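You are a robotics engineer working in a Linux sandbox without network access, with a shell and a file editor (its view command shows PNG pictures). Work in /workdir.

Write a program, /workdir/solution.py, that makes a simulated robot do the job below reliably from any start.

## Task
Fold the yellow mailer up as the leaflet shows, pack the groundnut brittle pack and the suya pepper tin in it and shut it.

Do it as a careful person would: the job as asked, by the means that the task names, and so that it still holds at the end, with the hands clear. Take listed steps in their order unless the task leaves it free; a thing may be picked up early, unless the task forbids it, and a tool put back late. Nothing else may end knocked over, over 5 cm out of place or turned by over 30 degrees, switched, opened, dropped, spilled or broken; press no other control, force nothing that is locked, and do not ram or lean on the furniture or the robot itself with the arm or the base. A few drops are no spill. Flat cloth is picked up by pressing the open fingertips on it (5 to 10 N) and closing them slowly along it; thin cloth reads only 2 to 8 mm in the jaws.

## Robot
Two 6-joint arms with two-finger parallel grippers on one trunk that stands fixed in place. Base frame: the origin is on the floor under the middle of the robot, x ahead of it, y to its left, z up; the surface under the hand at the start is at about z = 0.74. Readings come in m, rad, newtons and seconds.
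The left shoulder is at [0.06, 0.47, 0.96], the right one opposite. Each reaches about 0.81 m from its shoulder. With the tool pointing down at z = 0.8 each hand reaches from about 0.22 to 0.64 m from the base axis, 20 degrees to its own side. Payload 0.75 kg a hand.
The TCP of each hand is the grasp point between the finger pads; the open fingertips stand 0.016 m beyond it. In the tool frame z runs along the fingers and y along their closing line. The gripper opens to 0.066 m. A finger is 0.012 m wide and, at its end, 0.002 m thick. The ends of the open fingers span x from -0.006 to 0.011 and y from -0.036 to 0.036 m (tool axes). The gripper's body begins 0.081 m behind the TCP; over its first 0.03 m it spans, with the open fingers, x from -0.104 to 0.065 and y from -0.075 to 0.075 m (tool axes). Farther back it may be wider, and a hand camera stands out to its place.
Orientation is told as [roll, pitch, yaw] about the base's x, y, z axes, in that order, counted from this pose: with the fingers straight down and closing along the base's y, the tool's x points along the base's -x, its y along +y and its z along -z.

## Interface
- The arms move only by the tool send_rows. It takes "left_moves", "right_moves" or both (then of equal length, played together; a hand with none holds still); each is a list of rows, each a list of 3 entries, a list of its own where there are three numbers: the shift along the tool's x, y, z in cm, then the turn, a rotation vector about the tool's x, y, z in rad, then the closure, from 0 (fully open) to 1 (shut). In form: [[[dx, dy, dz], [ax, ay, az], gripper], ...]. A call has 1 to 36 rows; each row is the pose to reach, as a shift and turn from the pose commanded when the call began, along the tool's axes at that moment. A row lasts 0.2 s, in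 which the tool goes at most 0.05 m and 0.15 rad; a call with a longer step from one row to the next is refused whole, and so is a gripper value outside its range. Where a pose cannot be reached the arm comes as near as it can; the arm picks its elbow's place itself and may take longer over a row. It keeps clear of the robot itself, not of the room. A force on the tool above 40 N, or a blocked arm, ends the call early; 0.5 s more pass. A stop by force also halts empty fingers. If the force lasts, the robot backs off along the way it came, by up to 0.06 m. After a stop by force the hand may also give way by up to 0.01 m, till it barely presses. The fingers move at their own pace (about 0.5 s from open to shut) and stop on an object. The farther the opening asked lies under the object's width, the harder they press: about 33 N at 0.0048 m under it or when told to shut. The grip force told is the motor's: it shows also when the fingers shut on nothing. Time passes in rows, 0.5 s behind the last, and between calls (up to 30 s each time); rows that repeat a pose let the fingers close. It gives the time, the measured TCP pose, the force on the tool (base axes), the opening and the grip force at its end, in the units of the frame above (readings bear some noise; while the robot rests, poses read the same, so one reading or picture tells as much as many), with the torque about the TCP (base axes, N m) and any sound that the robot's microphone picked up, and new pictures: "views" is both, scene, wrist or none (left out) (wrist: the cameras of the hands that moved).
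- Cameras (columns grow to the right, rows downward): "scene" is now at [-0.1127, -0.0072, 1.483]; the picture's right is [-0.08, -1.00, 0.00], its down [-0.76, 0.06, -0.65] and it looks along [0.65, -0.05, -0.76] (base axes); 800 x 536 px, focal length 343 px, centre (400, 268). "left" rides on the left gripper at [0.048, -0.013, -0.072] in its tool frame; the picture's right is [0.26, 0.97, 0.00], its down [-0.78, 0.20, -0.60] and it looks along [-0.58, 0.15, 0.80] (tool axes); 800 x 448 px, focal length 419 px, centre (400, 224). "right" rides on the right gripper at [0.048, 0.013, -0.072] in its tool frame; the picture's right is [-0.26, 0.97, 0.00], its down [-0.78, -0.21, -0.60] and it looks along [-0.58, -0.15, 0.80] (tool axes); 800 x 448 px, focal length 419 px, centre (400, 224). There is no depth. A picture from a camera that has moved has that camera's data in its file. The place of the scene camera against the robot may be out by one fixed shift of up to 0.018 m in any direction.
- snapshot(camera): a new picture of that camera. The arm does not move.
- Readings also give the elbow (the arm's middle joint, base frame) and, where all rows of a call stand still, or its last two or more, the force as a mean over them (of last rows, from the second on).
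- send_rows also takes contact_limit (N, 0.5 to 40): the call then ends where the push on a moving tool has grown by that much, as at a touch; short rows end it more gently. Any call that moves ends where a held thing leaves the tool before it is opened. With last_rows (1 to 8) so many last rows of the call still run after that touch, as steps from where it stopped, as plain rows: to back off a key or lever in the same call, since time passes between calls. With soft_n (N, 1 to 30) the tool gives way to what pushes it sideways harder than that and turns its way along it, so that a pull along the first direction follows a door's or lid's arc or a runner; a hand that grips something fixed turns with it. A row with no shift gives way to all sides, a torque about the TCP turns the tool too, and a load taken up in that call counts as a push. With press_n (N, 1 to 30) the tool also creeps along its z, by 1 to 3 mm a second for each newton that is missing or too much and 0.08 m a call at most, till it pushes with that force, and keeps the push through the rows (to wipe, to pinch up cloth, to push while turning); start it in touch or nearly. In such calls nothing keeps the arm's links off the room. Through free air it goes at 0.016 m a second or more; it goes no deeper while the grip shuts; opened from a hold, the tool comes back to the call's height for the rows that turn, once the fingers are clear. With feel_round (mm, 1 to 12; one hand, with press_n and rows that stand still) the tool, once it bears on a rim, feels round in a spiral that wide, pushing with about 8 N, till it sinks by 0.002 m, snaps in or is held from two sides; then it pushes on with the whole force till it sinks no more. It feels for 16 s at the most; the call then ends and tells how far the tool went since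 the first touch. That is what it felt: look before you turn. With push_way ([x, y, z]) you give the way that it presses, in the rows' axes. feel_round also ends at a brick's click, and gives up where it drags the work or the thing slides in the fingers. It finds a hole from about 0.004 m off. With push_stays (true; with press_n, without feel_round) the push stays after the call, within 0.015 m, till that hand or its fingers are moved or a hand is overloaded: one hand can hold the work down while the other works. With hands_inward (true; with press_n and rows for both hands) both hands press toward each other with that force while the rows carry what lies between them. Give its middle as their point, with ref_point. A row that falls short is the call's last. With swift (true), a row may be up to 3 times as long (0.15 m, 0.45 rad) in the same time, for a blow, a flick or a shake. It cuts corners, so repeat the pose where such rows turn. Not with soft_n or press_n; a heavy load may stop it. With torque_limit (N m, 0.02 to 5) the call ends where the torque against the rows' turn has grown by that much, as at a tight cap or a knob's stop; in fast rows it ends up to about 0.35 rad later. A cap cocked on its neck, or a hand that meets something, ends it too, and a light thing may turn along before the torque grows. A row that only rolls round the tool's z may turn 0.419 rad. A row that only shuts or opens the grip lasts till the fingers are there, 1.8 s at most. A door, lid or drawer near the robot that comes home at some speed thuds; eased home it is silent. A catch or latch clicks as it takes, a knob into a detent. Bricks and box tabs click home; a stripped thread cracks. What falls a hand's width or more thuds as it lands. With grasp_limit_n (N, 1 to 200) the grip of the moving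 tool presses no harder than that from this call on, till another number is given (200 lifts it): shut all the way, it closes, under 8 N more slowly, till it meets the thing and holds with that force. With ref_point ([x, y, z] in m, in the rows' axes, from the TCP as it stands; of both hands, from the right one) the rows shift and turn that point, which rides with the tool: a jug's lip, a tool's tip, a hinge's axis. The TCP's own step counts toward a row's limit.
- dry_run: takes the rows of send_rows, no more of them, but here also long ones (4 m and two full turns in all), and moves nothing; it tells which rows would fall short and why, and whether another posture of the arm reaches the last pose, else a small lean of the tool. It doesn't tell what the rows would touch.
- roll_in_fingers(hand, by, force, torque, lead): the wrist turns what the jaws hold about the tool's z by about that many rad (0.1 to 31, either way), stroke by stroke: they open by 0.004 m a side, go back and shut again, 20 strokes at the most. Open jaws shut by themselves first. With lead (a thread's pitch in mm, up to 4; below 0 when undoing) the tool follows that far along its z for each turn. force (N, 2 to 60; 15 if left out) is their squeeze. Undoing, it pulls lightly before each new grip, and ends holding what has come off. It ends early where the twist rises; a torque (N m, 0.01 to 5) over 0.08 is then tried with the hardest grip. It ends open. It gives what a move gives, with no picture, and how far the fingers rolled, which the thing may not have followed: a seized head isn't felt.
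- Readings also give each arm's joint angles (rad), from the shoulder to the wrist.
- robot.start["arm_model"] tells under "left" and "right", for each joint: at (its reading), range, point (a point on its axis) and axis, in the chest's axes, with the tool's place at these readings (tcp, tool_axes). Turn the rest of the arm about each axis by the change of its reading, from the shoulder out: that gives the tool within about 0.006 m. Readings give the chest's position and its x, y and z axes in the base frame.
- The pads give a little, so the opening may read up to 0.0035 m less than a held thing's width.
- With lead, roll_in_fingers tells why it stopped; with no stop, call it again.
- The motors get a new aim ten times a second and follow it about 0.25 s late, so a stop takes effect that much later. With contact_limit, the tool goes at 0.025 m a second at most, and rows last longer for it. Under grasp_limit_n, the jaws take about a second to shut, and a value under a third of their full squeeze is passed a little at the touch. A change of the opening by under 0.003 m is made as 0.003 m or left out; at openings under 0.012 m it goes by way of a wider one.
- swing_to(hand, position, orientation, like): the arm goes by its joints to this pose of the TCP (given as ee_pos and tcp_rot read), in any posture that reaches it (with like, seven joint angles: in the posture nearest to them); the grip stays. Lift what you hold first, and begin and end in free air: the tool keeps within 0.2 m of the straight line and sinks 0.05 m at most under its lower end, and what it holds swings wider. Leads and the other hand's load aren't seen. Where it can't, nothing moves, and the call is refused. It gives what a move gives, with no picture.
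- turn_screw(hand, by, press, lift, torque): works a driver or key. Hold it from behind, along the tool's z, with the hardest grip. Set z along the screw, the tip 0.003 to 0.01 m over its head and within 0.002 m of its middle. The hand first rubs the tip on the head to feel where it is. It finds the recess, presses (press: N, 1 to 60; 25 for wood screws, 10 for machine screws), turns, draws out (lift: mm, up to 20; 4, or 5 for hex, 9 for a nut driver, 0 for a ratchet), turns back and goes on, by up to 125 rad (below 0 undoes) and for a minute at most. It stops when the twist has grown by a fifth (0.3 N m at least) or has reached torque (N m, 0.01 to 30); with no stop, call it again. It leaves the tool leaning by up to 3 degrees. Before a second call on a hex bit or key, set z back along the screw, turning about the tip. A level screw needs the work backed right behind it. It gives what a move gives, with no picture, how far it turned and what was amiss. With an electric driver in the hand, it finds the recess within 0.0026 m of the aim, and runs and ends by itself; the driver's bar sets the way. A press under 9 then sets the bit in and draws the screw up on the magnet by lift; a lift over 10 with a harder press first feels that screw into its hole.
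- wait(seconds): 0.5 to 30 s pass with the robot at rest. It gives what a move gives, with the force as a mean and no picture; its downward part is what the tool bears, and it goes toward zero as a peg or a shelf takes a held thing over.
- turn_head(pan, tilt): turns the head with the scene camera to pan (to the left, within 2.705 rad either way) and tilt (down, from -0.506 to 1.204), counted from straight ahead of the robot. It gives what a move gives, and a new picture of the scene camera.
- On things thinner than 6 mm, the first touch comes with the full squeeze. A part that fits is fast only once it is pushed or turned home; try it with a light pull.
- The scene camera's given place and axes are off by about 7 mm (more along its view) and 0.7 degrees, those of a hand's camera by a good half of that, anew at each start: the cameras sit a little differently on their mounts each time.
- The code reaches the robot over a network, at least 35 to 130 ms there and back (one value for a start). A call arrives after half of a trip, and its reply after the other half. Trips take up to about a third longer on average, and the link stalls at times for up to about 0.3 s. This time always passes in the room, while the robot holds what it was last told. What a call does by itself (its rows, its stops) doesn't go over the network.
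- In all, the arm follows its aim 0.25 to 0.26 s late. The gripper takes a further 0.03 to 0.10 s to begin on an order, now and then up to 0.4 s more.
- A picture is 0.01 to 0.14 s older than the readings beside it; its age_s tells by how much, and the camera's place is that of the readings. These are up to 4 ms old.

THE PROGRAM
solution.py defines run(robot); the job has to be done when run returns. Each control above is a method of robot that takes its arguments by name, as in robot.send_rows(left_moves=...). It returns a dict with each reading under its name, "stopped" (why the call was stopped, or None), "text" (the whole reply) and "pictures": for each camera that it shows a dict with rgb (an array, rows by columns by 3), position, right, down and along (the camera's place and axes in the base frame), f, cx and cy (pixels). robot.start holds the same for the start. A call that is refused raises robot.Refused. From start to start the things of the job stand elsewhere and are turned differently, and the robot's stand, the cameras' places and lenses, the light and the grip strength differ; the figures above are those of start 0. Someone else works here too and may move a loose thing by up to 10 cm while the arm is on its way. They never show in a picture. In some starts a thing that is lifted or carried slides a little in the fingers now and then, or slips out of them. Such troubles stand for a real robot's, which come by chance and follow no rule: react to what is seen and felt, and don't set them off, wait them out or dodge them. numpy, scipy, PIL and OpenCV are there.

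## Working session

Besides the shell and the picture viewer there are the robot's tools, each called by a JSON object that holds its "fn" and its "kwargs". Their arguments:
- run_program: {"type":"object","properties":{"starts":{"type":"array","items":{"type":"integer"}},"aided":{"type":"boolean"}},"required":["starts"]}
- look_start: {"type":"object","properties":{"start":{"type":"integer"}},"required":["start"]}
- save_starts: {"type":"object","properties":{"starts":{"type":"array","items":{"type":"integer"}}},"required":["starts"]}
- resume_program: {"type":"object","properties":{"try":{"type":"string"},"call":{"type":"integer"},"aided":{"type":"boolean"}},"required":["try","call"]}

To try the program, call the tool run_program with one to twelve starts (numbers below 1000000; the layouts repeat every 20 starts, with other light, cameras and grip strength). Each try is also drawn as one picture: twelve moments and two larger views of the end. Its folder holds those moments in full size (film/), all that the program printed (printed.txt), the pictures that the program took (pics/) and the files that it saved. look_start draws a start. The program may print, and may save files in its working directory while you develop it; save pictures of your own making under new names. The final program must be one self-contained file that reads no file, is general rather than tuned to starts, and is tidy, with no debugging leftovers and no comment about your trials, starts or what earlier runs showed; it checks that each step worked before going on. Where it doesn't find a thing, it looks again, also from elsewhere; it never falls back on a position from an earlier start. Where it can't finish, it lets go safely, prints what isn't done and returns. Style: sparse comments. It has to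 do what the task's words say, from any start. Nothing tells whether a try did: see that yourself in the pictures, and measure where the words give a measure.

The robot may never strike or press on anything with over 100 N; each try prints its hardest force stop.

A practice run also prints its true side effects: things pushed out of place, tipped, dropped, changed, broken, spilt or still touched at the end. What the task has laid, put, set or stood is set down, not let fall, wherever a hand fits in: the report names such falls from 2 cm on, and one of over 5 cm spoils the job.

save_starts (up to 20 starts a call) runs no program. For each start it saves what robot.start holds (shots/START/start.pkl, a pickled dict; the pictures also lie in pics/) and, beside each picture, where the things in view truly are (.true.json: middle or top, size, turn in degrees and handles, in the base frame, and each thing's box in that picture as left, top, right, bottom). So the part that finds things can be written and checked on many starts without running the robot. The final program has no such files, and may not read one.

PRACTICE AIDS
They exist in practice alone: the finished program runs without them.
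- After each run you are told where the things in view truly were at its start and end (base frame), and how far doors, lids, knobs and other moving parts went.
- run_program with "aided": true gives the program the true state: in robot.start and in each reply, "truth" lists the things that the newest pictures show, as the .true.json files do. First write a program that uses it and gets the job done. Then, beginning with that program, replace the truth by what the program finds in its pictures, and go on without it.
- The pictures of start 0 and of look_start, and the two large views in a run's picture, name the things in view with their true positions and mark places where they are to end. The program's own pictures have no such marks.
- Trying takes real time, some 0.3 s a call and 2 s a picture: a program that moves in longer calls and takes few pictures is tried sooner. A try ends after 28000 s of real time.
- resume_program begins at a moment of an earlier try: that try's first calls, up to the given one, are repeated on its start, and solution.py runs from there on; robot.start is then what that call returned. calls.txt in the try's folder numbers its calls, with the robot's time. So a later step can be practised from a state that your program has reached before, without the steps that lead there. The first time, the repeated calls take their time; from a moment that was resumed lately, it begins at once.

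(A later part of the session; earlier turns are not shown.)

```bash
cd /workdir; cat src/d_fold.py
```

```text
# ---------------------------------------------------------------- folding the tray

BLANK_PLACE = vec(354, 0, -90)
TRAY_PLACE = vec(366, 0, -90)


class Hinge:
    """A crease that lies on the table: a point of it, and the way that its panel lies from it when flat."""

    def __init__(self, point, out):
        self.point, self.out = vec(*point, CARD / 2), out

    def radial(self, angle):
        return self.out * cos(angle) + Z * sin(angle)

    def normal(self, angle):
        return self.radial(angle + 90)

    def at(self, angle, radius, behind=CARD / 2):
        return self.point + radius * self.radial(angle) - behind * self.normal(angle)


class Folder(Watcher):
    """The steps from the flat blank to the open tray."""

    def choose_place(self):
        """The best place to work at that keeps the blank clear of the leaflet."""
        distances = leaflet_distances(self.scene())
        rim = edge_samples(BLANK, 8.0)[0]
        rim = np.c_[rim, np.zeros(len(rim))]

        def cost(place):
            return np.sum(((place.values - BLANK_PLACE) / [6, 20, 5]) ** 2) + max(0, 15 - distances(place.points(rim)).min())

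        places = (Place(*(BLANK_PLACE + [x, y, yaw])) for x in (-8, -4, 0) for y in range(-60, 61, 10) for yaw in range(-8, 9, 2))
        return min(places, key=cost)

    def lies_at(self, goal, slack=1.0):
        return (np.abs(self.box.values - goal.values) < slack * vec(7, 12, 3)).all()

    def slide(self, goal):
        """Both hands press on the flat blank and slide it toward the goal."""
        start = self.box
        change = (goal.values - start.values) * [1.12, 1.12, 1.2]
        change /= max(1, abs(change[2]) / 40, np.linalg.norm(change[:2]) / 190)
        places = [Place(*(start.values + f * change)) for f in np.linspace(0, 1, 7)]
        tracks = {}
        for arm in self.arms:
            def cost(track):
                reach = np.linalg.norm((track - arm.points[0])[:, :2], axis=1).max()
                return max(reach, 480) + 4 * max(0, 275 - track[:, 0].min())

            spots = ((131, 0), (122, 90), (122, -90), (112, 185)) if self.angles["front wall"] < 10 else ((185, 0), (185, 30))
            track = min((np.array([place.at(-arm.side * x, y, 4.5) for place in places]) for x, y in spots), key=cost)
            tracks[arm] = [(p, arm.slanted(p)) for p in track]
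        self.move({arm: [To(track[0][0] + 60 * Z, track[0][1], 1.0), To(track[0][0] + 8 * Z)] for arm, track in tracks.items()},
                  step=40, swivel=8, views="scene")
        self.confirm()
        self.move({arm: [To(track[0][0]), To(load=-10 * Z)] for arm, track in tracks.items()}, step=6)
        paths = {}
        for arm, track in tracks.items():
            pull = 3 * unit(track[-1][0] - track[0][0] + 1e-3) * min(1, np.linalg.norm(track[-1][0] - track[0][0]) / 15)
            paths[arm] = [To(load=pull - 10 * Z)] + [To(*pose) for pose in track[1:]]
        self.move(paths, step=10, rest=2)
        self.box = Place(*(start.values + change / 1.15))
        self.move({arm: [To(load=0 * Z), To(arm.aim[0] + 30 * Z)] for arm in self.arms}, step=20)

    def straighten(self, slack=1.8):
        """Brings the mailer to its place of work, as long as both side flaps lie flat."""
        if max(self.angles[arm.name + " outer wall"] for arm in self.arms) < 10:
            self.until(lambda: self.lies_at(self.goal, slack), {}, self.slide, self.goal, tries=8)

    def place_blank(self):
        self.goal = self.choose_place()
        LOG("goal", self.goal.values)  #DBG
        self.straighten(1.0)

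    def pin(self, arm, x, y, force, lean, via=(30, 0, 125)):
        """Holds the mailer down on the table with the shut fingertips."""
        at, way, hand = self.frame(arm)
        arm.finger = 0
        self.go(arm, To(at(x, y, 12) + way(via), hand(*lean), 1.0), step=40, swivel=8, views="both")
        self.confirm()
        self.go(arm, To(at(x, y, 12)), step=35)
        self.go(arm, To(at(x, y, 4.5)), To(load=-force * Z), step=6)

    def unpin(self, arm):
        p, R = arm.aim
        self.go(arm, To(load=0 * Z), To(p + 15 * Z), To(p - 130 * R[:, 2]), step=30)

    def catch_edge(self, arm, x, y):
        """Sets the outer finger against a flat panel's edge, so that a quick lift takes the edge along by friction."""
        at, way, hand = self.frame(arm)
        arm.choose_finger(hand(10, 0, -90), way(X))
        over = [To(at(x + 7, y, 120), hand(10, 0, -90), 0.0, 0 * Z)] if arm.aim[0][2] > TABLE + 60 else []
        self.go(arm, *over, To(at(x + 7, y, 8), hand(10, 0, -90)), step=35, swivel=8)
        self.go(arm, To(at(x + 7, y, 0)), To(load=-3 * Z), To(at(x, y, 0)), To(load=way(-6, 0, -3)), step=4, rest=1)

    def pry_front_ear(self, arm):
        at, way, _ = self.frame(arm)
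        hinge, name = Hinge((95, -86), X), arm.name + " front ear"
        for _ in range(4):
            self.catch_edge(arm, 148.8, -86)
            self.go(arm, *[To(at(hinge.at(a, 53.8)), load=-6 * way(hinge.radial(a))) for a in (20, 40)], step=48)
            self.go(arm, To(load=0 * Z), To(at(hinge.at(40, 64))), To(at(159, -86, 35)), step=15, views="both")
            self.look({name: (-3, 36)})
            if self.angles[name] > 9:
                return
        raise Stopped("the ear does not come up")

    def raise_front_wall(self, arm, other):
        """The wall's crease is too stiff to be pried, so a finger goes in under its ear and lifts it from below."""
        self.straighten()
        at, way, _ = self.frame(arm)
        hinge, back = Hinge((0, -59), -Y), vec(sin(58) * cos(16), sin(58) * sin(16), cos(58))
        tool = lambda a: axes(-way(back), -arm.side * way(hinge.normal(a)))
        under = lambda a, x: at(hinge.at(a, 50) + x * X)
        push = lambda a, up, inward: way(up * hinge.normal(a) - inward * X)
        self.pin(other, -10, -35, 20, (32, 17, 180))
        if self.angles["front wall"] < 22:
            if self.angles[arm.name + " front ear"] < 9:
                self.pry_front_ear(arm)
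            arm.finger = arm.side
            self.go(arm, To(at(162, -90, 35), tool(0), 0.0), To(at(160, -90, 6)))
            self.go(arm, To(at(140, -97, 5)), To(at(104, -108, 5)), step=10)
            self.go(arm, To(at(96, -109, 4.5), load=push(0, 4, 5)), To(at(88, -109, 7), load=push(0, 7, 8)),
                    To(under(15, 84), tool(15), load=push(15, 7, 4)), step=5, rest=1)
            self.angles["front wall"], steps = 45, (30, 45, 60, 75, 90)
            self.move({arm: [To(under(a, 82), tool(a), load=push(a, 4, 2)) for a in steps],
                       other: [To(load=way(0, -3 * sin(a), -20)) for a in steps]}, step=9, rest=1)
            self.go(arm, To(under(70, 82), tool(70), load=0 * Z), To(under(50, 82), tool(50)), To(under(33, 86), tool(40)),
                    To(under(28, 100) + 30 * way(back)), To(under(28, 175) + 10 * Z), step=18)
        arm.finger, wall = arm.side, self.angles["front wall"]
        on_ear = lambda x, behind: at(hinge.at(wall, 42, behind) + x * X)
        self.go(arm, To(on_ear(172, -45), tool(wall), 0.0), To(on_ear(134, -28)), swivel=8)
        self.go(arm, To(on_ear(132, 10), load=push(wall, -1, 0)), step=10, rest=2)
        self.go(arm, To(on_ear(136, -25), load=0 * Z), To(on_ear(170, -60)))
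        self.angles.update({"front wall": wall - 10, arm.name + " front ear": 5})
        self.unpin(other)

    def crease_front_wall(self, arm, other):
        """Folds the wall far over and holds it there, so that it springs back no farther than upright."""
        self.straighten()
        at, way, hand = self.frame(arm)
        hinge = Hinge((24, -59), -Y)
        self.pin(other, -15, 74, 15, (36, 8, 180), via=(40, -10, 100))
        wall = min(self.angles["front wall"], 80)
        before = at(hinge.at(wall, 64, 16) - 8 * Y)
        self.go(arm, To(vec(*before[:2], TABLE + 120), hand(12, 5, -90), 1.0), To(before), step=30, swivel=8)
        self.angles.update({"front wall": 90, "left front ear": -10, "right front ear": -10})
        course = ((wall, 64, 16, 1), (max(wall, 60), 57, 13, 3), (85, 49, 8, 4), (105, 50, 5, 6), (125, 52, 4, 6), (140, 52, 3, 6), (152, 52, 2, 7))
        self.move({arm: [To(at(hinge.at(a, r, behind)), hand(15, -15, -90) if a > 90 else None, load=force * way(hinge.normal(a)))
                         for a, r, behind, force in course],
                   other: [To(load=way(0, -4 * sin(a), -15)) for a, *_ in course]}, step=6, rest=2)
        self.wait(20)
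        LOG.snap(self)  #DBG
        self.go(arm, *[To(at(hinge.at(a, 54, 6)), load=0 * Z) for a in (135, 110, 90, 70)],
                To(at(hinge.at(70, 104))), step=18)
        self.unpin(other)

    def near_and_far(self):
        """The arms, the one that reaches the back wall better first."""
        return sorted(self.arms, key=lambda arm: np.linalg.norm(self.box.at(0, 90, 0) - arm.points[1]))

    def front_wall(self):
        arm, other = self.arms[::-1] if self.box.values[2] > -91 else self.arms
        ear = arm.name + " front ear"
        self.until(lambda: self.angles["front wall"] > 22 and self.angles[ear] < 11, {"front wall": (0, 70), ear: (-15, 60)},
                   self.raise_front_wall, arm, other, tries=5)
        unsure = {"front wall": (22, 112), ear: (-45, 10), other.name + " front ear": (-45, 5)}
        self.until(lambda: self.angles["front wall"] > 81, unsure, self.crease_front_wall, *self.near_and_far()[::-1], tries=3)

    def clamp_front_wall(self, arm):
        """Straddles the front wall, presses its foot on the table and grips it upright."""
        at, way, hand = self.frame(arm)
        R = hand(20, -2, 180)
        top = lambda: at(35, -59 - 45 * cos(self.angles["front wall"]), 45)
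        self.go(arm, To(top() - 70 * R[:, 2] + 20 * Z, R, 0.45), step=40, swivel=8, views="both")
        self.confirm()
        self.go(arm, To(top() - 15 * R[:, 2]), step=35)
        self.go(arm, To(at(42, -60, 25)), To(at(35, -59.5, 10), grip=0.86), step=12, rest=2)
        self.go(arm, To(at(35, -59.5, 4.5)), To(load=-18 * Z), To(grip=1.0), step=6, rest=2)

    def crease_front_ear(self, arm, seconds):
        """One finger leads the ear round, and both then press it flat against the wall."""
        at, way, hand = self.frame(arm)
        arm.choose_finger(hand(20, 0, 180), way(Y))
        start = min(-38, self.angles[arm.name + " front ear"] - 28)
        x, y = 95 + 47 * cos(start), -59 + 47 * sin(start)
        self.go(arm, To(at(x + 28, y, 110), hand(20, 0, 180), 0.21), To(at(x, y, 25)), step=35, swivel=8)
        self.angles[arm.name + " front ear"] = 90
        self.go(arm, To(at(132, -86, 25)), To(at(130, -62, 25)), To(at(120, -35, 25)), To(at(98, -18, 25), load=way(-X)), To(at(72, -24, 25)),
                To(at(62, -36, 25), load=-1.5 * way(Y)), step=12, rest=1)
        self.go(arm, To(at(62, -53, 25), grip=0.85, load=0 * Z), step=12, rest=4)
        self.wait(seconds)
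        self.go(arm, To(at(62, -36, 25), grip=0.21), To(at(75, -22, 25)), To(at(100, -18, 25)), To(at(118, -22, 25)),
                To(at(150, -22, 110)), step=18)

    def crease_back_ear(self, arm, seconds):
        """Pries the ear up and folds it flat onto the back wall, which still lies on the table."""
        at, way, hand = self.frame(arm)
        hinge = Hinge((95, 86), X)
        self.catch_edge(arm, 148.8, 86)
        self.angles[arm.name + " back ear"] = 90
        self.go(arm, *[To(at(hinge.at(a, 53.8)), load=-6 * way(hinge.radial(a))) for a in (20, 40)],
                To(at(hinge.at(58, 45)), hand(16, 0, -90), load=-3 * way(X)),
                To(at(hinge.at(80, 39)), hand(22, 0, -90), load=1.5 * way(hinge.normal(80))), step=48, swivel=8.5)
        self.go(arm, *[To(at(hinge.at(a, 36)), load=2 * way(hinge.normal(a))) for a in (105, 130, 150, 168)], step=12, rest=3)
        self.wait(seconds)
        self.go(arm, *[To(at(hinge.at(a, 37)), load=0 * Z) for a in (150, 125, 100, 75)],
                To(at(hinge.at(72, 40) + [20, 0, 100])), step=18)

    def crease_ears(self, arm, other):
        self.straighten()
        self.clamp_front_wall(other)
        for name, crease in ((arm.name + " front ear", self.crease_front_ear), (arm.name + " back ear", self.crease_back_ear)):
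            if self.angles[name] < 82:
                crease(arm, 15 * (self.angles[name] > 60))
        p, R = other.aim
        self.go(other, To(load=0 * Z), To(grip=0.6), step=10, rest=2)
        self.go(other, To(p + 6 * Z), To(p - 130 * R[:, 2]))

    def ears(self):
        for arm, other in ((self.right, self.left), (self.left, self.right)):
            ears = {arm.name + " front ear": (-45, 120), arm.name + " back ear": (0, 120)}
            self.until(lambda: min(self.angles[ear] for ear in ears) >= 82, {**ears, "front wall": (70, 105)},
                       self.crease_ears, arm, other, tries=5)

    def raise_back_wall(self, arm):
        """Takes the wall up by its ear, in several grasps, and stays there pressing the mailer on the table."""
        at, way, hand = self.frame(arm)
        spot = lambda a: at(Hinge((95, 59), Y).at(a, 33, -36))
        for grasp in range(6):
            start = self.angles["back wall"]
            lean = next(a for a in np.arange(min(61 - start, 18), -40, -1) if arm.fits(spot(start) + 35 * Z, hand(0, a, 90)))
            tool = lambda a: hand(0, lean + start - a, 90)
            end = next((a for a in np.arange(94, start + 40, -1) if a - start < lean + 52 and arm.fits(spot(a), tool(a))), start + 40)
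            last = end == 94
            if not grasp:
                self.go(arm, To(spot(start) + way(25, -10, 85), hand(12, lean - 10, 90), 0.6), step=35, swivel=8)
            self.go(arm, To(spot(start) + 35 * Z, tool(start), 0.6, 0 * Z), To(spot(start)), step=25, swivel=8)
            self.go(arm, To(grip=1.0), rest=3)
            if not 0.8 < arm.width < 6:
                raise Stopped("the ear is not in the fingers")
            self.go(arm, *[To(spot(a), tool(a), load=3 * unit(spot(a + 1) - spot(a)) - 3 * Z) for a in np.linspace(start, end, 5)[1:]],
                    step=8, swivel=4, rest=1)
            if last:
                self.angles["back wall"] = 92
                return self.go(arm, To(load=-18 * Z), step=8, rest=1)
            self.wait(15 * (grasp > 1))
            sprung = 0.53 * end - 8
            self.go(arm, *[To(spot(a), tool(a), load=0 * Z) for a in np.linspace(end, sprung + 3, 3)[1:]], step=12)
            self.go(arm, To(grip=0.6), rest=2)
            self.go(arm, To(spot(sprung) + 40 * Z), views="scene")
            self.angles["back wall"] = sprung
            self.look({"back wall": (sprung - 25, sprung + 20)})
        raise Stopped("the back wall does not stay up")

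    def nod(self, arm, degrees, force):
        """Turns the hand that holds the back wall about that wall's crease."""
        (p, R), pivot, Q = arm.aim, self.box.at(0, 59, CARD / 2), turn(self.box.R @ X, degrees)
        self.go(arm, To(pivot + Q @ (p - pivot), Q @ R, load=-force * Z), step=10, rest=1)

    def bend_lid_back(self, arm):
        """Upright, the lid and its wings would stand in the way of the side walls."""
        at, way, hand = self.frame(arm)
        spot = lambda a, before=1.5: at(30, 57 + 158 * sin(a) - before * cos(a), 66 + 158 * cos(a) + before * sin(a))
        self.go(arm, To(spot(0, 40) + 60 * way(X), hand(15, -42, 90), 1.0, 0 * Z), To(spot(0, 25)), step=35, swivel=8)
        self.go(arm, *[To(spot(a), load=2.5 * unit(spot(a + 1) - spot(a))) for a in np.linspace(0, 32, 4)], step=14, rest=2)
        self.go(arm, To(spot(10), load=0 * Z), To(spot(0, 35)), To(spot(0, 40) + 120 * way(X)), step=30)
        self.angles["lid"] = -14

    def raise_side(self, arm):
        """Pries the side flap up and stands it against the ears, which leaves it half open."""
        at, way, hand = self.frame(arm)
        name = arm.name + " outer wall"
        for _ in range(4):
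            if self.angles[name] > 22:
                return
            self.catch_edge(arm, 232.5, 0)
            self.go(arm, To(at(230.7, 0, 23), load=way(-6, 0, -1)), To(at(225, 0, 46), load=way(-5.6, 0, -2)),
                    To(at(203, 0, 56), hand(17, 0, -90), load=way(-4, 0, -1)),
                    To(at(180, 0, 72), hand(28, 0, -90), load=way(-2, 0, 0)), step=48, swivel=8.5)
            self.go(arm, To(at(148, 0, 100), hand(45, 0, -90)), To(at(108, 0, 112)), To(at(85, 0, 113), load=-3 * way(X)), step=15, rest=1)
            self.go(arm, To(at(108, 0, 112), load=0 * Z), To(at(148, 0, 100)), To(at(185, 0, 85)), To(at(250, 0, 80)), views="scene")
            self.angles.update({name: 42, arm.name + " wall top": 6, arm.name + " inner wall": 4})
            self.look({name: (0, 70)})
        raise Stopped("the side flap does not come up")

    def roll_side(self, arm, holder=None):
        """The inner finger rolls the flap over the ears and down, and the jaws then pinch its tabs into the slots."""
        at, way, hand = self.frame(arm)
        spot, push = lambda x, z: at(x, -5, z), lambda x, z: way(x, 0, z)
        arm.choose_finger(hand(45, 0, -90), -way(X))
        self.go(arm, To(spot(250, 110), hand(45, 0, -90), 0.09), To(spot(228, 70)), step=30, swivel=8)
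        self.go(arm, To(spot(178, 60)), To(spot(150, 72)), To(spot(125, 82)), To(spot(100, 85), load=push(-3, 0)), step=15, rest=1)
        self.go(arm, To(spot(88, 85), load=push(-7, -2)), To(spot(82, 80), load=push(-7, -6)), step=10, rest=1)
        self.go(arm, To(spot(83, 72), load=push(-3, -14)), step=8)
        if holder:
            self.nod(holder, -4.5, 5)
        self.go(arm, To(spot(82, 61), load=push(0, -15)), step=8, rest=2)
        self.wait(20)
        LOG.snap(self)  #DBG
        self.go(arm, To(spot(72, 57), hand(26, -11, -90), load=push(-3, -8)), To(spot(60, 49), hand(11, -24, -90), load=push(-1, -5)),
                To(spot(59, 36), hand(3, -28, -90), 0.2, push(0, -2)), To(spot(66, 24), hand(0, -28, -90), 0.4, push(0, -1)),
                To(spot(76, 12), grip=0.55, load=0 * Z), step=9, rest=2)
        self.angles.update({arm.name + " outer wall": 90, arm.name + " wall top": 83, arm.name + " inner wall": 96})
        arm.finger = 0
        LOG.mark(self, arm.name)  #DBG
        for width in (22, 17, 13, 11, 10, 9, 8, 7, 6, 5, 3):
            self.go(arm, To(spot(99.7 - max(width, 9) / 2, 12), grip=1 - width / OPEN_WIDTH), step=30, rest=5)
            LOG.side(arm, width)  #DBG
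        self.go(arm, To(grip=0.4), step=12, rest=2)
        LOG.side(arm, 40)  #DBG
        self.go(arm, To(at(90, -30, 100)))

    def press_ridge(self, arm):
        at, _, hand = self.frame(arm)
        arm.finger = 0
        self.go(arm, To(at(92, -3, 115), hand(6, -15, -10), 0.7, 0 * Z), To(at(92, -3, 76)), swivel=8)
        self.go(arm, To(at(92, -3, 69)), To(at(92, -3, 67), load=-22 * Z), step=7, rest=2)

    def first_side(self, arm, other):
        self.straighten()
        self.pin(arm, 38, 24, 20, (20, -24, 90), via=(40, -50, 125))
        self.raise_back_wall(other)
        self.unpin(arm)
        if self.angles["lid"] > -8:
            self.rest(arm)
            self.bend_lid_back(arm)
        self.rest(arm, views="scene")
        self.look({"back wall": (80, 102), "lid": (-30, 6)})
        self.raise_side(arm)
        self.roll_side(arm, other)
        self.press_ridge(arm)
        self.go(other, To(load=0 * Z), To(grip=0.6), step=12, rest=2)
        self.go(other, To(other.aim[0] - 110 * other.aim[1][:, 2]), step=30)
        self.go(arm, To(load=0 * Z), To(arm.aim[0] + 58 * Z))

    def second_side(self, arm, other):
        self.pin(other, 43, 0, 16, (9, -9, 180), via=(15, -20, 125))
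        self.raise_side(arm)
        self.roll_side(arm)
        self.press_ridge(arm)
        self.go(arm, To(load=0 * Z), To(arm.aim[0] + 58 * Z))
        self.rest(arm)
        self.unpin(other)

    def is_rolled(self, arm):
        return self.angles[arm.name + " outer wall"] > 80 and self.angles[arm.name + " wall top"] + self.angles[arm.name + " inner wall"] > 168

    def roll_in(self, arm, other, step):
        unsure = {"back wall": (0, 100), "lid": (-30, 6), arm.name + " outer wall": (0, 93), arm.name + " wall top": (0, 95),
                  arm.name + " inner wall": (0, 110)}
        self.until(lambda: self.is_rolled(arm), unsure, step, arm, other, tries=3)

    def back_and_side(self):
        self.roll_in(*self.near_and_far()[::-1], self.first_side)

    def other_side(self):
        self.place_tray()
        self.roll_in(*sorted(self.arms, key=self.is_rolled), self.second_side)

    def shift_tray(self, arm, goal):
        """Takes the tray by a finished side wall and slides it."""
        at, _, hand = self.frame(arm)
        self.go(arm, To(at(94, -8, 115), hand(8, -22, -90), 0.5), step=35, swivel=8)
        self.go(arm, To(at(94, -8, 48)), step=20)
        self.go(arm, To(grip=1.0), rest=3)
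        if not 4 < arm.width < 16:
            raise Stopped("the side wall is not in the fingers")
        self.box = goal
        self.go(arm, To(at(94, -8, 49), hand(8, -22, -90)), step=10, rest=2)
        self.go(arm, To(grip=0.5), rest=2)
        self.go(arm, To(at(94, -8, 115)))

    def place_tray(self):
        goal = Place(*TRAY_PLACE)
        self.until(lambda: self.lies_at(goal, 1.4), {}, self.shift_tray, max(self.arms, key=self.is_rolled), goal)
```

```bash
cd /workdir; cat src/e_pack.py src/f_run.py src/dbg.py mk.py
```

```text
# ---------------------------------------------------------------- packing and shutting

LID_HINGE = vec(0, 60, 66.4)
PARKING = vec(400, 455)
PACKING_LEAN = (-12, 0)


def lid_axes(angle):
    """For a panel that is bent so far from upright toward the front: the way it lies from its crease, and its inward normal."""
    return vec(0, -sin(angle), cos(angle)), vec(0, -cos(angle), -sin(angle))


def on_tuck(lid, tuck, radius, behind=0.0):
    along, inward = lid_axes(lid + tuck)
    return LID_HINGE + 114.5 * lid_axes(lid)[0] + radius * along - behind * inward


def grasp_point(spot, R):
    """Where the fingertips are when they hold a good that stands at the spot."""
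    return spot + max(11, 7 + OPEN_WIDTH / 2 * abs(R[2, 1])) * Z + 5 * R[:, 2]


class Packer(Folder):
    """The handling of the goods, and the lid."""

    def __init__(self, robot):
        super().__init__(robot)
        self.goods = [Good("the suya pepper tin", [(27 * cos(a), 27 * sin(a)) for a in range(0, 360, 15)], 12, 29),
                      Good("the groundnut brittle pack", [(42.5, 22.5), (-42.5, 22.5), (-42.5, -22.5), (42.5, -22.5)], 6, 34)]

    def views_of_table(self):
        """The scene camera's view, and then, as long as more are asked for, the hand cameras' from here and there."""
        yield self.scene()
        for x, y, heading in ((400, 380, 135), (430, 250, 135), (380, 200, 80), (430, 330, 200)):
            self.move({arm: [To(vec(x, arm.side * y, 990), arm.oriented(heading, -10, 0))] for arm in self.arms}, step=40, views="both")
            yield from [self.scene()] + [self.hand_view(arm) for arm in self.arms]

    def locate(self, good):
        for view in self.views_of_table():
            rough = good.find(view)
            if rough:
                good.place, share = good.fit(view, rough)
                LOG.found(good, share)  #DBG
                if share > 0.1:
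                    return good.place
        raise Failed(good.name + " is not to be seen")

    def choose_grasp(self, good, leans):
        """The heading and the leans that let the arm reach the good most easily."""
        arm = good.arm
        out = good.place.origin - arm.points[1]
        azimuth = arm.side * np.degrees(np.arctan2(out[1], out[0]))
        headings = np.arange(0, 360, 20) if good.round else (arm.side * good.place.values[2] + vec(0, 180) + 45) % 360 - 45

        def cost(grasp):
            heading, along, across = grasp
            reach = arm.reach(good.place.origin, arm.oriented(*grasp))
            twisted = not max(azimuth + 25, -40) < heading < min(azimuth + 335, 310)
            return max(reach, 525) + 0.7 * abs(along) + 1.5 * abs(across) + 0.01 * abs(heading - 60) + 1000 * twisted

        return min(((heading, *lean) for heading in headings for lean in leans), key=cost)

    def take_up(self, good, leans):
        arm = good.arm
        heading, *lean = self.choose_grasp(good, leans)
        R = arm.oriented(heading, *lean)
        inside = np.abs(self.box.local(good.place.origin)[:2] / [100, 60]).max() < 1
        aside = (0 if inside else 30) * unit(R[:, 0] * [1, 1, 0])
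        self.go(arm, To(good.place.at(0, 0, 120) + aside - 40 * R[:, 2] * [1, 1, 0], R, 0.0), step=40, swivel=8)
        self.go(arm, To(good.place.at(0, 0, 11) + aside - 55 * R[:, 2]), rest=1, views="wrist")
        place, share = good.fit(self.hand_view(arm), good.place, 15)
        LOG.found(good, share, place)  #DBG
        if share < 0.1 or np.linalg.norm(place.origin - good.place.origin) > 25:
            raise Stopped(good.name + " has been moved")
        good.grasp = heading + arm.side * (place.values[2] - good.place.values[2]), *lean
        R = arm.oriented(*good.grasp)
        p = grasp_point(place.at(0, 0, CARD * inside), R)
        self.go(arm, To(p - 36 * R[:, 2], R), To(p), step=14, rest=1)
        self.go(arm, To(grip=1.0), step=50, rest=6, grasp_limit_n=good.squeeze)
        if abs(arm.width + 2.5 - good.width) > 5:
            self.go(arm, To(grip=0.0), rest=4)
            raise Stopped(good.name + " is not rightly in the fingers")

    def set_down(self, good, spot, heading, height):
        """Carries the good at this height to the spot, turning it on the way, and lets go once it stands there."""
        arm, (start, R) = good.arm, good.arm.aim
        over = vec(*start[:2], max(start[2], TABLE + height))
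        end = grasp_point(spot, arm.oriented(heading, *good.grasp[1:]))
        path = [To(over + f * (vec(*end[:2], TABLE + height) - over), arm.oriented(good.grasp[0] + f * (heading - good.grasp[0]), *good.grasp[1:]))
                for f in np.linspace(0, 1, 4)]
        self.go(arm, To(start + 12 * Z), *path, To(end + 10 * Z), step=22, swivel=7)
        if not arm.holds:
            raise Stopped(good.name + " has slipped")
        self.go(arm, To(end), To(load=-2 * Z), step=4, rest=1)
        self.go(arm, To(grip=max(0.0, 1 - (good.width + 10) / OPEN_WIDTH), load=0 * Z), step=12, rest=4)
        self.go(arm, To(end - 105 * arm.aim[1][:, 2]))

    def park(self, good):
        if not good.arm.holds:
            self.take_up(good, [(along, across) for along in (0, -12, 12, -24, 24, -33, 33) for across in (0, -8, 8, -15, 15)])
        self.set_down(good, vec(*PARKING * [1, good.arm.side], TABLE), np.clip(good.grasp[0], 70, 280), 22)

    def is_parked(self, good):
        if good.arm.holds:
            return False
        x, y, _ = self.locate(good).values
        return 330 < x < 480 and 410 < good.arm.side * y < 500

    def handle(self, good, done, step):
        self.until(lambda: done(good), None, step, good, tries=6)
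        self.go(good.arm, To(), grasp_limit_n=200)

    def make_room(self):
        """The folding needs the whole middle of the table, so each hand sets the good on its side out of the way."""
        for good, arm in zip(sorted(self.goods, key=lambda g: -self.locate(g).values[1]), self.arms):
            good.arm = arm
        for good in self.goods:
            self.handle(good, self.is_parked, self.park)

    def stow(self, good):
        arm = good.arm
        if arm.holds and good.grasp[1:] != PACKING_LEAN:
            return self.park(good)
        if not arm.holds:
            if np.linalg.norm((good.place.origin - arm.points[1])[:2]) > 580:
                return self.park(good)
            self.take_up(good, [PACKING_LEAN])
        self.set_down(good, self.frame(arm)[0](good.bay, 4, CARD), arm.side * (self.box.values[2] + 90), 92)

    def is_stowed(self, good):
        if good.arm.holds:
            return False
        x, y, _ = (self.box.local(self.locate(good).points(good.corners)) * [-good.arm.side, 1, 1]).T
        return -8 < x.min() and x.max() < 84 and -52 < y.min() and y.max() < 64

    def pack(self):
        self.place_tray()
        for good in self.goods:
            self.handle(good, self.is_stowed, self.stow)

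    def fold_wings(self):
        """Each hand turns one wing in, and both then bring the lid down till the wings are between the side walls."""
        lid = self.angles["lid"]

        def pose(arm, share, lid, away=0, grip=None, press=0):
            at, way, _ = self.frame(arm)
            wing = self.angles[arm.name + " lid wing"] * (1 - share) + 92 * share
            along, inward = lid_axes(lid)
            out = X * cos(wing) + inward * sin(wing)
            lean = 12 - max(0, lid) / 7
            back = along * cos(lean) + out * sin(lean)
            return To(at(LID_HINGE + 86.9 * X + 34 * out + 76 * along + away * back),
                      axes(-way(back), np.cross(-way(back), way(out))), grip, -press * way(along))

        def both(*rows, **options):
            self.move({arm: [pose(arm, *row) for row in rows] for arm in self.arms}, **options)

        both((0, lid, 42, 0.45), step=35, swivel=8, views="scene")
        self.confirm()
        both((0, lid, 0), step=18)
        both((0, lid, 0, 1.0), rest=3)
        if not all(0.8 < arm.width < 6 for arm in self.arms):
            raise Stopped("a wing is not in the fingers")
        both(*[(share, lid + share * max(0, -lid), 0, 1.0, 2) for share in np.linspace(0, 1, 7)[1:]], step=10, swivel=5, rest=1)
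        both(*[(1, angle, 0, 1.0, 4) for angle in np.linspace(max(lid, 0), 56, 7)[1:]], step=10, swivel=4, rest=1)
        self.wait(15)
        both((0.98, 56, 0, 1.0, 0), (0.96, 56, 0, 0.75, 0), step=10, rest=2)
        self.angles.update({"lid": 28, "left lid wing": 84, "right lid wing": 84})
        self.move({arm: [To(arm.aim[0] + self.frame(arm)[1](shift)) for shift in ((0, -12, 14), (35, -12, 60))] for arm in self.arms})

    def fold_tuck(self):
        """Both hands pinch the tuck flap from its ends and bend it square."""
        lid, start = self.angles["lid"], self.angles["tuck flap"]

        def pose(arm, tuck, away=0, grip=None):
            at, way, _ = self.frame(arm)
            return To(at(on_tuck(lid, tuck, 38) + (66 + away) * X), axes(way(-X), np.cross(way(-X), way(lid_axes(lid + tuck)[0]))), grip)

        def both(*rows, **options):
            self.move({arm: [pose(arm, *row) for row in rows] for arm in self.arms}, **options)

        both((start, 70, 0.5), step=35, swivel=8)
        both((start,), step=18)
        both((start, 0, 1.0), rest=3)
        if not all(0.8 < arm.width < 6 for arm in self.arms):
            raise Stopped("the tuck flap is not in the fingers")
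        both(*[(tuck,) for tuck in np.linspace(start, 96, 7)[1:]], step=10, swivel=5, rest=1)
        both((70,), (45,), step=10, swivel=6, rest=1)
        self.angles["tuck flap"] = 42
        both((45, 0, 0.6), (45, 80), step=15)

    def tuck_in(self, arm, other):
        """One open hand spans lid and flap, and guides the flap in behind the front wall while the other backs the mailer."""
        at, way, hand = self.frame(arm)
        lid, sprung = self.angles["lid"], self.angles["tuck flap"]
        arm.choose_finger(hand(22, 0, 0), -way(Y))

        def span(lid, tuck, radius, gap, stiffness=2.3):
            p = on_tuck(lid, tuck, radius, 1.5)
            rear_gap = lambda a: (LID_HINGE - p - OPEN_WIDTH * vec(0, cos(a), -sin(a))) @ lid_axes(lid)[1] - 1.5
            lean = min(np.arange(-32, 14.0), key=lambda a: abs(rear_gap(a) - gap))
            push = stiffness * max(0, tuck - sprung + 3) / radius * lid_axes(lid + tuck)[1]
            return at(p - 22 * X), hand(22, lean, 0), 0.0, way(push - Z)

        backing = self.frame(other)[2](52, 35, -70)
        behind = lambda y: at(-22, y, 52)
        p, R, *_ = span(lid, sprung, 44, 20)
        self.move({arm: [To(p + 22 * Z, R, 0.0), To(p + 10 * Z)],
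                   other: [To(behind(85) - 70 * backing[:, 2], backing, 1.0), To(behind(80))]}, step=30)
        self.go(other, To(behind(66)), step=8, rest=1)
        course = [span(*row) for row in ((max(40, lid), sprung + 2, 44, 12), (54, sprung + 8, 44, 8), (56, max(75, sprung + 15), 44, 5),
                                         (56, 95, 42, 2), (56, 110, 38, 0))]
        self.move({arm: [To(*row) for row in course],
                   other: [To(load=-0.5 * max(0, row[3] @ way(Y)) * way(Y)) for row in course]}, step=7, swivel=4, rest=2)
        LOG.snap(self)  #DBG
        (p, R), pivot = arm.aim, at(LID_HINGE)
        self.move({arm: [To(pivot + Q @ (p - pivot), Q @ R, load=-7 * Z) for Q in (turn(self.box.R @ X, a) for a in (7, 14))],
                   other: [To(load=0 * Z)]}, step=7, rest=1)
        self.go(other, To(behind(80)), To(behind(85) - 70 * backing[:, 2]), step=20)
        LOG.snap(self)  #DBG
        arm.finger *= -1
        on_lid = lambda a: at(LID_HINGE + 63 * lid_axes(a)[0] - 1.5 * lid_axes(a)[1] - 22 * X)
        self.go(arm, *[To(on_lid(a), hand(22, lean, 0), load=-8 * Z) for a, lean in ((74, -5), (82, 3), (91, 8))],
                To(load=-14 * Z), step=6, rest=2)
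        self.angles.update({"lid": 91, "tuck flap": 89, "left lid wing": 89, "right lid wing": 89})
        self.wait(25)
        LOG.snap(self)  #DBG
        self.go(arm, To(load=0 * Z), To(on_lid(91) + 70 * Z), step=12)

    def lid_flaps(self):
        wings = {"left lid wing": (-5, 100), "right lid wing": (-5, 100)}
        self.until(lambda: min(self.angles[wing] for wing in wings) > 65, {"lid": (-25, 70), **wings}, self.fold_wings, tries=3)
        self.until(lambda: self.angles["tuck flap"] > 25, {"lid": (0, 70), "tuck flap": (-5, 75)}, self.fold_tuck, tries=3)

    def shut(self):
        self.until(lambda: self.angles["lid"] > 85 and self.angles["tuck flap"] > 78, {"lid": (10, 94), "tuck flap": (20, 115)},
                   self.tuck_in, self.right, self.left)

    def give_up(self):
        with suppress(Stopped, self.robot.Refused):
            self.withdraw()
            for good in self.goods:
                if good.arm and good.arm.holds:
                    self.park(good)
            self.rest()


def run(robot):
    robot = LOG.prepare(robot)  #DBG
    job = Packer(robot)
    job = LOG.begin(job)  #DBG
    steps = [("find the blank", job.survey),
             ("make room", job.make_room),
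             ("lay the blank straight", job.place_blank),
             ("raise the front wall", job.front_wall),
             ("fold the ears in", job.ears),
             ("raise the back wall and roll one side in", job.back_and_side),
             ("roll the other side in", job.other_side),
             ("pack the goods", job.pack),
             ("fold the lid's wings and flap", job.lid_flaps),
             ("shut the lid", job.shut)]
    for number, (name, step) in enumerate(steps):
        if LOG.skip(job, number): continue  #DBG
        try:
            step()
        except (Failed, Stopped, robot.Refused) as reason:
            LOG("FAILED", name, reason)  #DBG
            job.give_up()
            print("Could not %s: %s. Not done: %s." % (name, reason, "; ".join(name for name, _ in steps[number:])))
            return
    LOG.skip(job, 10)  #DBG
    print("The mailer is folded, packed and shut.")
import pickle, base64
SHORT={'front wall':'F','back wall':'B','lid':'lid','tuck flap':'tuck','left front ear':'lfe','right front ear':'rfe','left back ear':'lbe','right back ear':'rbe','left outer wall':'lo','left wall top':'lt','left inner wall':'li','right outer wall':'ro','right wall top':'rt','right inner wall':'ri','left lid wing':'lw','right lid wing':'rw'}
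class Log:
    def __init__(s): s.seen={}; s.f=None; s.place=None; s.n=0; s.tag=''; s.T={}; s.last=''; s.warn=set(); s.A=None; s.H={}; s.gap={}; s.lim=8
    def __call__(s,*a):
        if s.f is None: s.f=open('log.txt','w')
        print(*a,file=s.f); s.f.flush()
    def truth(s,r):
        for t in r.get('truth',[]) or []: s.T[t['name']]=t
        T=s.T; o=''
        if 'yellow mailer' in T:
            m=T['yellow mailer']; o+='M(%d %d %d)y%d t%d '%(*[round(v*1000) for v in m['centre']],m['yaw'],m['tilt'])
        for k,v in SHORT.items():
            if 'yellow mailer '+k in T:
                a=round(T['yellow mailer '+k]['now'])
                if abs(a-s.seen.get(v,0))>=1: o+='%s=%d '%(v,a); s.seen[v]=a
        h=o.split('t',1)[0]
        if h==s.last: o=o.split(' ',4)[-1]
        s.last=h; return '# '+o if o else ''
    def angles(s): return s.A if s.A is not None else {k[14:]:v['now'] for k,v in s.T.items() if 'now' in v}
    def clear(s,arm,p,R,grip):
        H={k:s.place.local(v@R.T+p) for k,v in hand_points(arm.side,grip).items()}; s.H[arm.name]=H
        for k,v in gaps(H,s.angles()).items(): s.gap[arm.name[0]+':'+k]=min(v,s.gap.get(arm.name[0]+':'+k,99))
        if len(s.H)==2:
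            from scipy.spatial import cKDTree
            a,b=[np.vstack(list(h.values()))[::3] for h in s.H.values()]; s.gap['hands']=min(s.gap.get('hands',99),cKDTree(a).query(b,distance_upper_bound=60)[0].min()-15)
    def reach(s,arm,q,p,R,grip=1.):
        s.grip=grip
        e=np.linalg.norm(arm.chain(q)[0]-p)
        if e>1 or (q<arm.limits[:,0]+.03).any() or (q>arm.limits[:,1]-.05).any() or q[2]<0.3: s.warn.add('REACH %s %.0f %s'%(arm.name,e,np.round(q,1)))
        P=GB@R.T+p
        d=np.hypot(np.maximum(P[:,0]-172,0),np.maximum(P[:,2]-833,0)).min()
        if d<14: s.warn.add('DECK %s %.0f'%(arm.name,d))
        if s.place is not None and CLEAR: s.clear(arm,p,R,s.grip)
        if P[:,2].min()<746: s.warn.add('TABLE %s %.0f'%(arm.name,P[:,2].min()-740))
    def note(s,rig,arms):
        s.reply=r=rig.reply; f=lambda v:' '.join('%.0f'%x for x in v)
        fr=sys._getframe(2)
        while fr.f_code.co_name in('go','both','move'): fr=fr.f_back
        t='%d %s:%d '%(getattr(rig.robot,'n',0),fr.f_code.co_name,fr.f_lineno-fr.f_code.co_firstlineno)
        s.place=rig.box; B=s.place.R if s.place else np.eye(3); c=s.place.origin if s.place else 0
        for a in arms:
            if fr.f_code.co_name in('rest','survey'): continue
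            p=a.pose()[0]; t+='|%s p(%s) e(%s) F(%s) w%.0f '%(a.name[0].upper(),f((p-c)@B),f((p-a.aim[0])@B),f(vec(*r[a.name+'_wrist_force'])@B),a.width)
        if r.get('stopped'): t+='STOP '+str(r['stopped'])[:200]
        ex=[l for l in r['text'].split('\n') if not l.startswith(('left_','right_','clock','chest','head','left joints','right joints','stop'))]
        t+=' '.join('%s=%.0f'%(k,v) for k,v in s.gap.items() if v<(2 if 'fing' in k else s.lim)); s.gap={}
        if s.warn: t+=' '+' '.join({w[:4]:w for w in sorted(s.warn,reverse=True)}.values()); s.warn=set()
        s(t,' '.join(ex)[:200],s.truth(r))
    def snap(s,job):
        if SNAP: s('snap',s.truth(job.robot.snapshot(camera='scene')))
    def surveyed(s,job):
        s.err=job.box.values-s.true_place().values if s.T else 0*Z
        s('surveyed',job.box.values,'err',s.err,'head',job.head*[1,1,1,57,57,57],[np.degrees(a.offset) for a in job.arms])
    def looked(s,job,best,reach,views,unsure):
        q,P,A=best
        if P is None: return s('  LOOK nothing')
        t='  look%d r%d q%.2f (%.0f %.0f %.0f) '%(len(views),reach,q,*P.values)
        if s.T:
            d=P.values-s.true_place().values-s.err; t+='d(%.1f %.1f %.1f) '%(*(np.r_[d[:2],0]@P.R)[:2],(d[2]+180)%360-180); a=s.angles()
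        s(t+' '.join('%s=%.0f'%(SHORT[k],A[k])+('/%.0f'%a[k] if s.T else '') for k in unsure))
        if s.T: pickle.dump((job.box.values,job.angles,unsure,[(v.R,v.t,v.zoom,v.f,v.centre,cv2.imencode('.png',v.rgb)[1]) for v in views],s.true_place().values+s.err,a),open('look_%03d.pkl'%job.robot.n,'wb'))
    def found(s,good,share,place=None):
        t='  %s %s %s share %.2f '%('wrist' if place else 'scene',good.name[-4:],(place or good.place).values.round(),share); m=s.T.get(good.name[4:])
        if m:
            d=(place or good.place).values-[m['centre'][0]*1000,m['centre'][1]*1000,m['yaw']]-s.err; t+='d(%.1f %.1f %.0f) z%.0f tilt%d'%(d[0],d[1],0 if good.round else (d[2]+90)%180-90,m['centre'][2]*1000-749,m['tilt'])
        s(t)
    def prepare(s,robot):
        if BLOB: Rig.__init__=lambda job,robot: job.__dict__.update(robot=robot,reply=robot.start)
        return robot
    def begin(s,job):
        robot=job.robot; s.err=0*Z
        if BLOB:
            n,st,s.T,s.err=pickle.loads(base64.b64decode(BLOB)); job.__dict__.update(st); job.robot=Counted(robot,n); job.pictures={}; job.goal=job.goal or Place(*BLANK_PLACE)
        else: job.robot=Counted(robot); s.truth(robot.start)
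        return job
    def mark(s,job,name):
        st={k:v for k,v in job.__dict__.items() if k not in('robot','reply','pictures')}
        if isinstance(job.robot,Counted): pickle.dump((job.robot.n,st,s.T,s.err),open('state_%s.pkl'%name,'wb')); s('== checkpoint',name,'call',job.robot.n,'t',job.reply['clock'],'clicks',job.clicks)
    def side(s,arm,tag):
        if s.T:
            a=s.angles(); o,t,i=[a[arm.name+k] for k in(' outer wall',' wall top',' inner wall')]
            s('    tab',tag,'w%.1f g%.0f'%(arm.width,s.reply[arm.name+'_gripper_force']),o,t,i,'X %.2f z %.2f'%(98.2+65.1*cos(o)+6.8*cos(o+t)+63.9*cos(o+t+i),1.5+65.1*sin(o)+6.8*sin(o+t)+63.9*sin(o+t+i)-1.7))
    def skip(s,job,number):
        if EXP:
            if not number: experiment(job)
            return True
        if FIRST<number<=LAST+1: s.mark(job,number)
        return not FIRST<=number<=LAST
    def true_place(s):
        m=s.T['yellow mailer']; return Place(m['centre'][0]*1000,m['centre'][1]*1000,m['yaw'])
LOG=Log()
GB=np.array([(x,y,z) for xs,ys,zs in (((-24,24),(-75,75),(-81,-112)),((41,63),(-25,25),(-69,-91)),((-104,-60),(-25,25),(-105,-160))) for x in xs for y in ys for z in zs],float)
np.set_printoptions(precision=2,suppress=True,linewidth=200)


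class Counted:
    def __init__(s,robot,n=0): s._r=robot; s.n=n; s.start=robot.start; s.Refused=robot.Refused
    def __getattr__(s,k):
        f=getattr(s._r,k)
        def g(**kw):
            r=f(**kw); s.n+=1
            if k in('snapshot','turn_head'):
                for t in r.get('truth',[]) or []: LOG.T[t['name']]=t
            return r
        return g
import sys,types
def _reg():
    m=types.ModuleType('sol'); sys.modules['sol']=m
    for k,v in list(globals().items()):
        if isinstance(v,type) and k in ('Arm','Place','Good'): v.__module__='sol'; setattr(m,k,v)



def _box(x,y,z,st=9):
    g=[np.linspace(a,b,max(2,int(abs(b-a)/st)+1)) for a,b in (x,y,z)]
    P=np.stack(np.meshgrid(*g),-1).reshape(-1,3)
    return P[sum((P[:,i]==g[i][0])|(P[:,i]==g[i][-1]) for i in range(3))>0]
_HP={}
def hand_points(side,grip):
    k=(side,round(grip,1))
    if k not in _HP:
        F=[]
        for z in np.arange(6,-81,-6.):
            f=min(1,(16-z)/65); P=_box((-2-22*f,8+18*f),(6*f,2.2+26*f),(z,z),6)+[0,33*(1-k[1]),0]; F+=[P,P*[1,-1,1]]
        _HP[k]={'fing':np.vstack(F),'rail':_box((-24,24),(-75,75),(-112,-81)),'cam':_box((24,63),(-14*side-11,-14*side+11),(-91,-69)),
                'hous':np.r_[_box((-104,-60),(-25,25),(-160,-105)),_box((-60,-24),(-15,15),(-150,-115))],'wrist':_box((-28,28),(-30,30),(-215,-112),14)}
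    return _HP[k]
_SD={}
def gaps(H,angles):
    if not _SD:
        for n,pn in PANELS.items():
            m=np.zeros((700,700),np.uint8); cv2.fillPoly(m,[np.int32(np.round(np.array(pn[3])+[350,250]))],1); _SD[n]=cv2.distanceTransform(1-m,cv2.DIST_L2,5)
    out={}
    for n,(R,t) in fold(angles).items():
        for k,P in H.items():
            Q=(P-t)@R; ij=np.clip(np.int32(Q[:,:2]+[350.5,250.5]),0,699)
            d=np.hypot(_SD[n][ij[:,1],ij[:,0]],np.maximum(abs(Q[:,2]-1.5)-1.5,0)).min()
            if k!='fing' or d<2 and LOG.A is not None: out[k+'/'+SHORT.get(n,n)]=d
    return out
# mk.py exp MARK runprefix file.py | mk.py final | mk.py [first last [runprefix]]  -> solution.py   (env SNAP=0 leaves the extra snapshots out)
import sys,glob,base64,os,re
F=['a_core','b_vision','b2_fit','b3_goods','c_task','d_fold','e_pack','f_run']
S={f:open(f'/workdir/src/{f}.py').read().strip('\n')+'\n\n\n' for f in F+['dbg']}
def build(first=0,last=9,blob='',snap=1,clear=0,exp=''):
    return S['a_core']+S['dbg']+''.join(S[f] for f in F[1:])+exp+'\nEXP=%d\n'%bool(exp)+'_reg()\nFIRST,LAST,SNAP,CLEAR=%d,%d,%d,%d\nBLOB=%r\n'%(first,last,snap,clear,blob)
if __name__=='__main__':
    a=sys.argv[1:]
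    if a==['final']: out=''.join(l for l in ''.join(S[f] for f in F).splitlines(True) if '#DBG' not in l).rstrip('\n')+'\n'
    elif a[0]=='exp':
        R=sorted(glob.glob('runs/'+a[2]+'*'))[-1]; print(R,[l for l in open(R+'/log.txt') if l.startswith('== checkpoint %s '%a[1])])
        out=build(0,0,base64.b64encode(open(f'{R}/state_{a[1]}.pkl','rb').read()).decode(),exp=open(a[3]).read())
    else:
        first,last=(int(a[0]),int(a[1])) if a else (0,9); blob=''
        if first:
            R=sorted(glob.glob('runs/'+a[2]+'*'))[-1]; blob=base64.b64encode(open(f'{R}/state_{first}.pkl','rb').read()).decode()
            print(R,[l for l in open(R+'/log.txt') if l.startswith('== checkpoint %d '%first)])
        out=build(first,last,blob,int(os.environ.get('SNAP',1)))
    open('solution.py','w').write(out); compile(out,'s','exec'); print(out.count('\n'),'lines')
```

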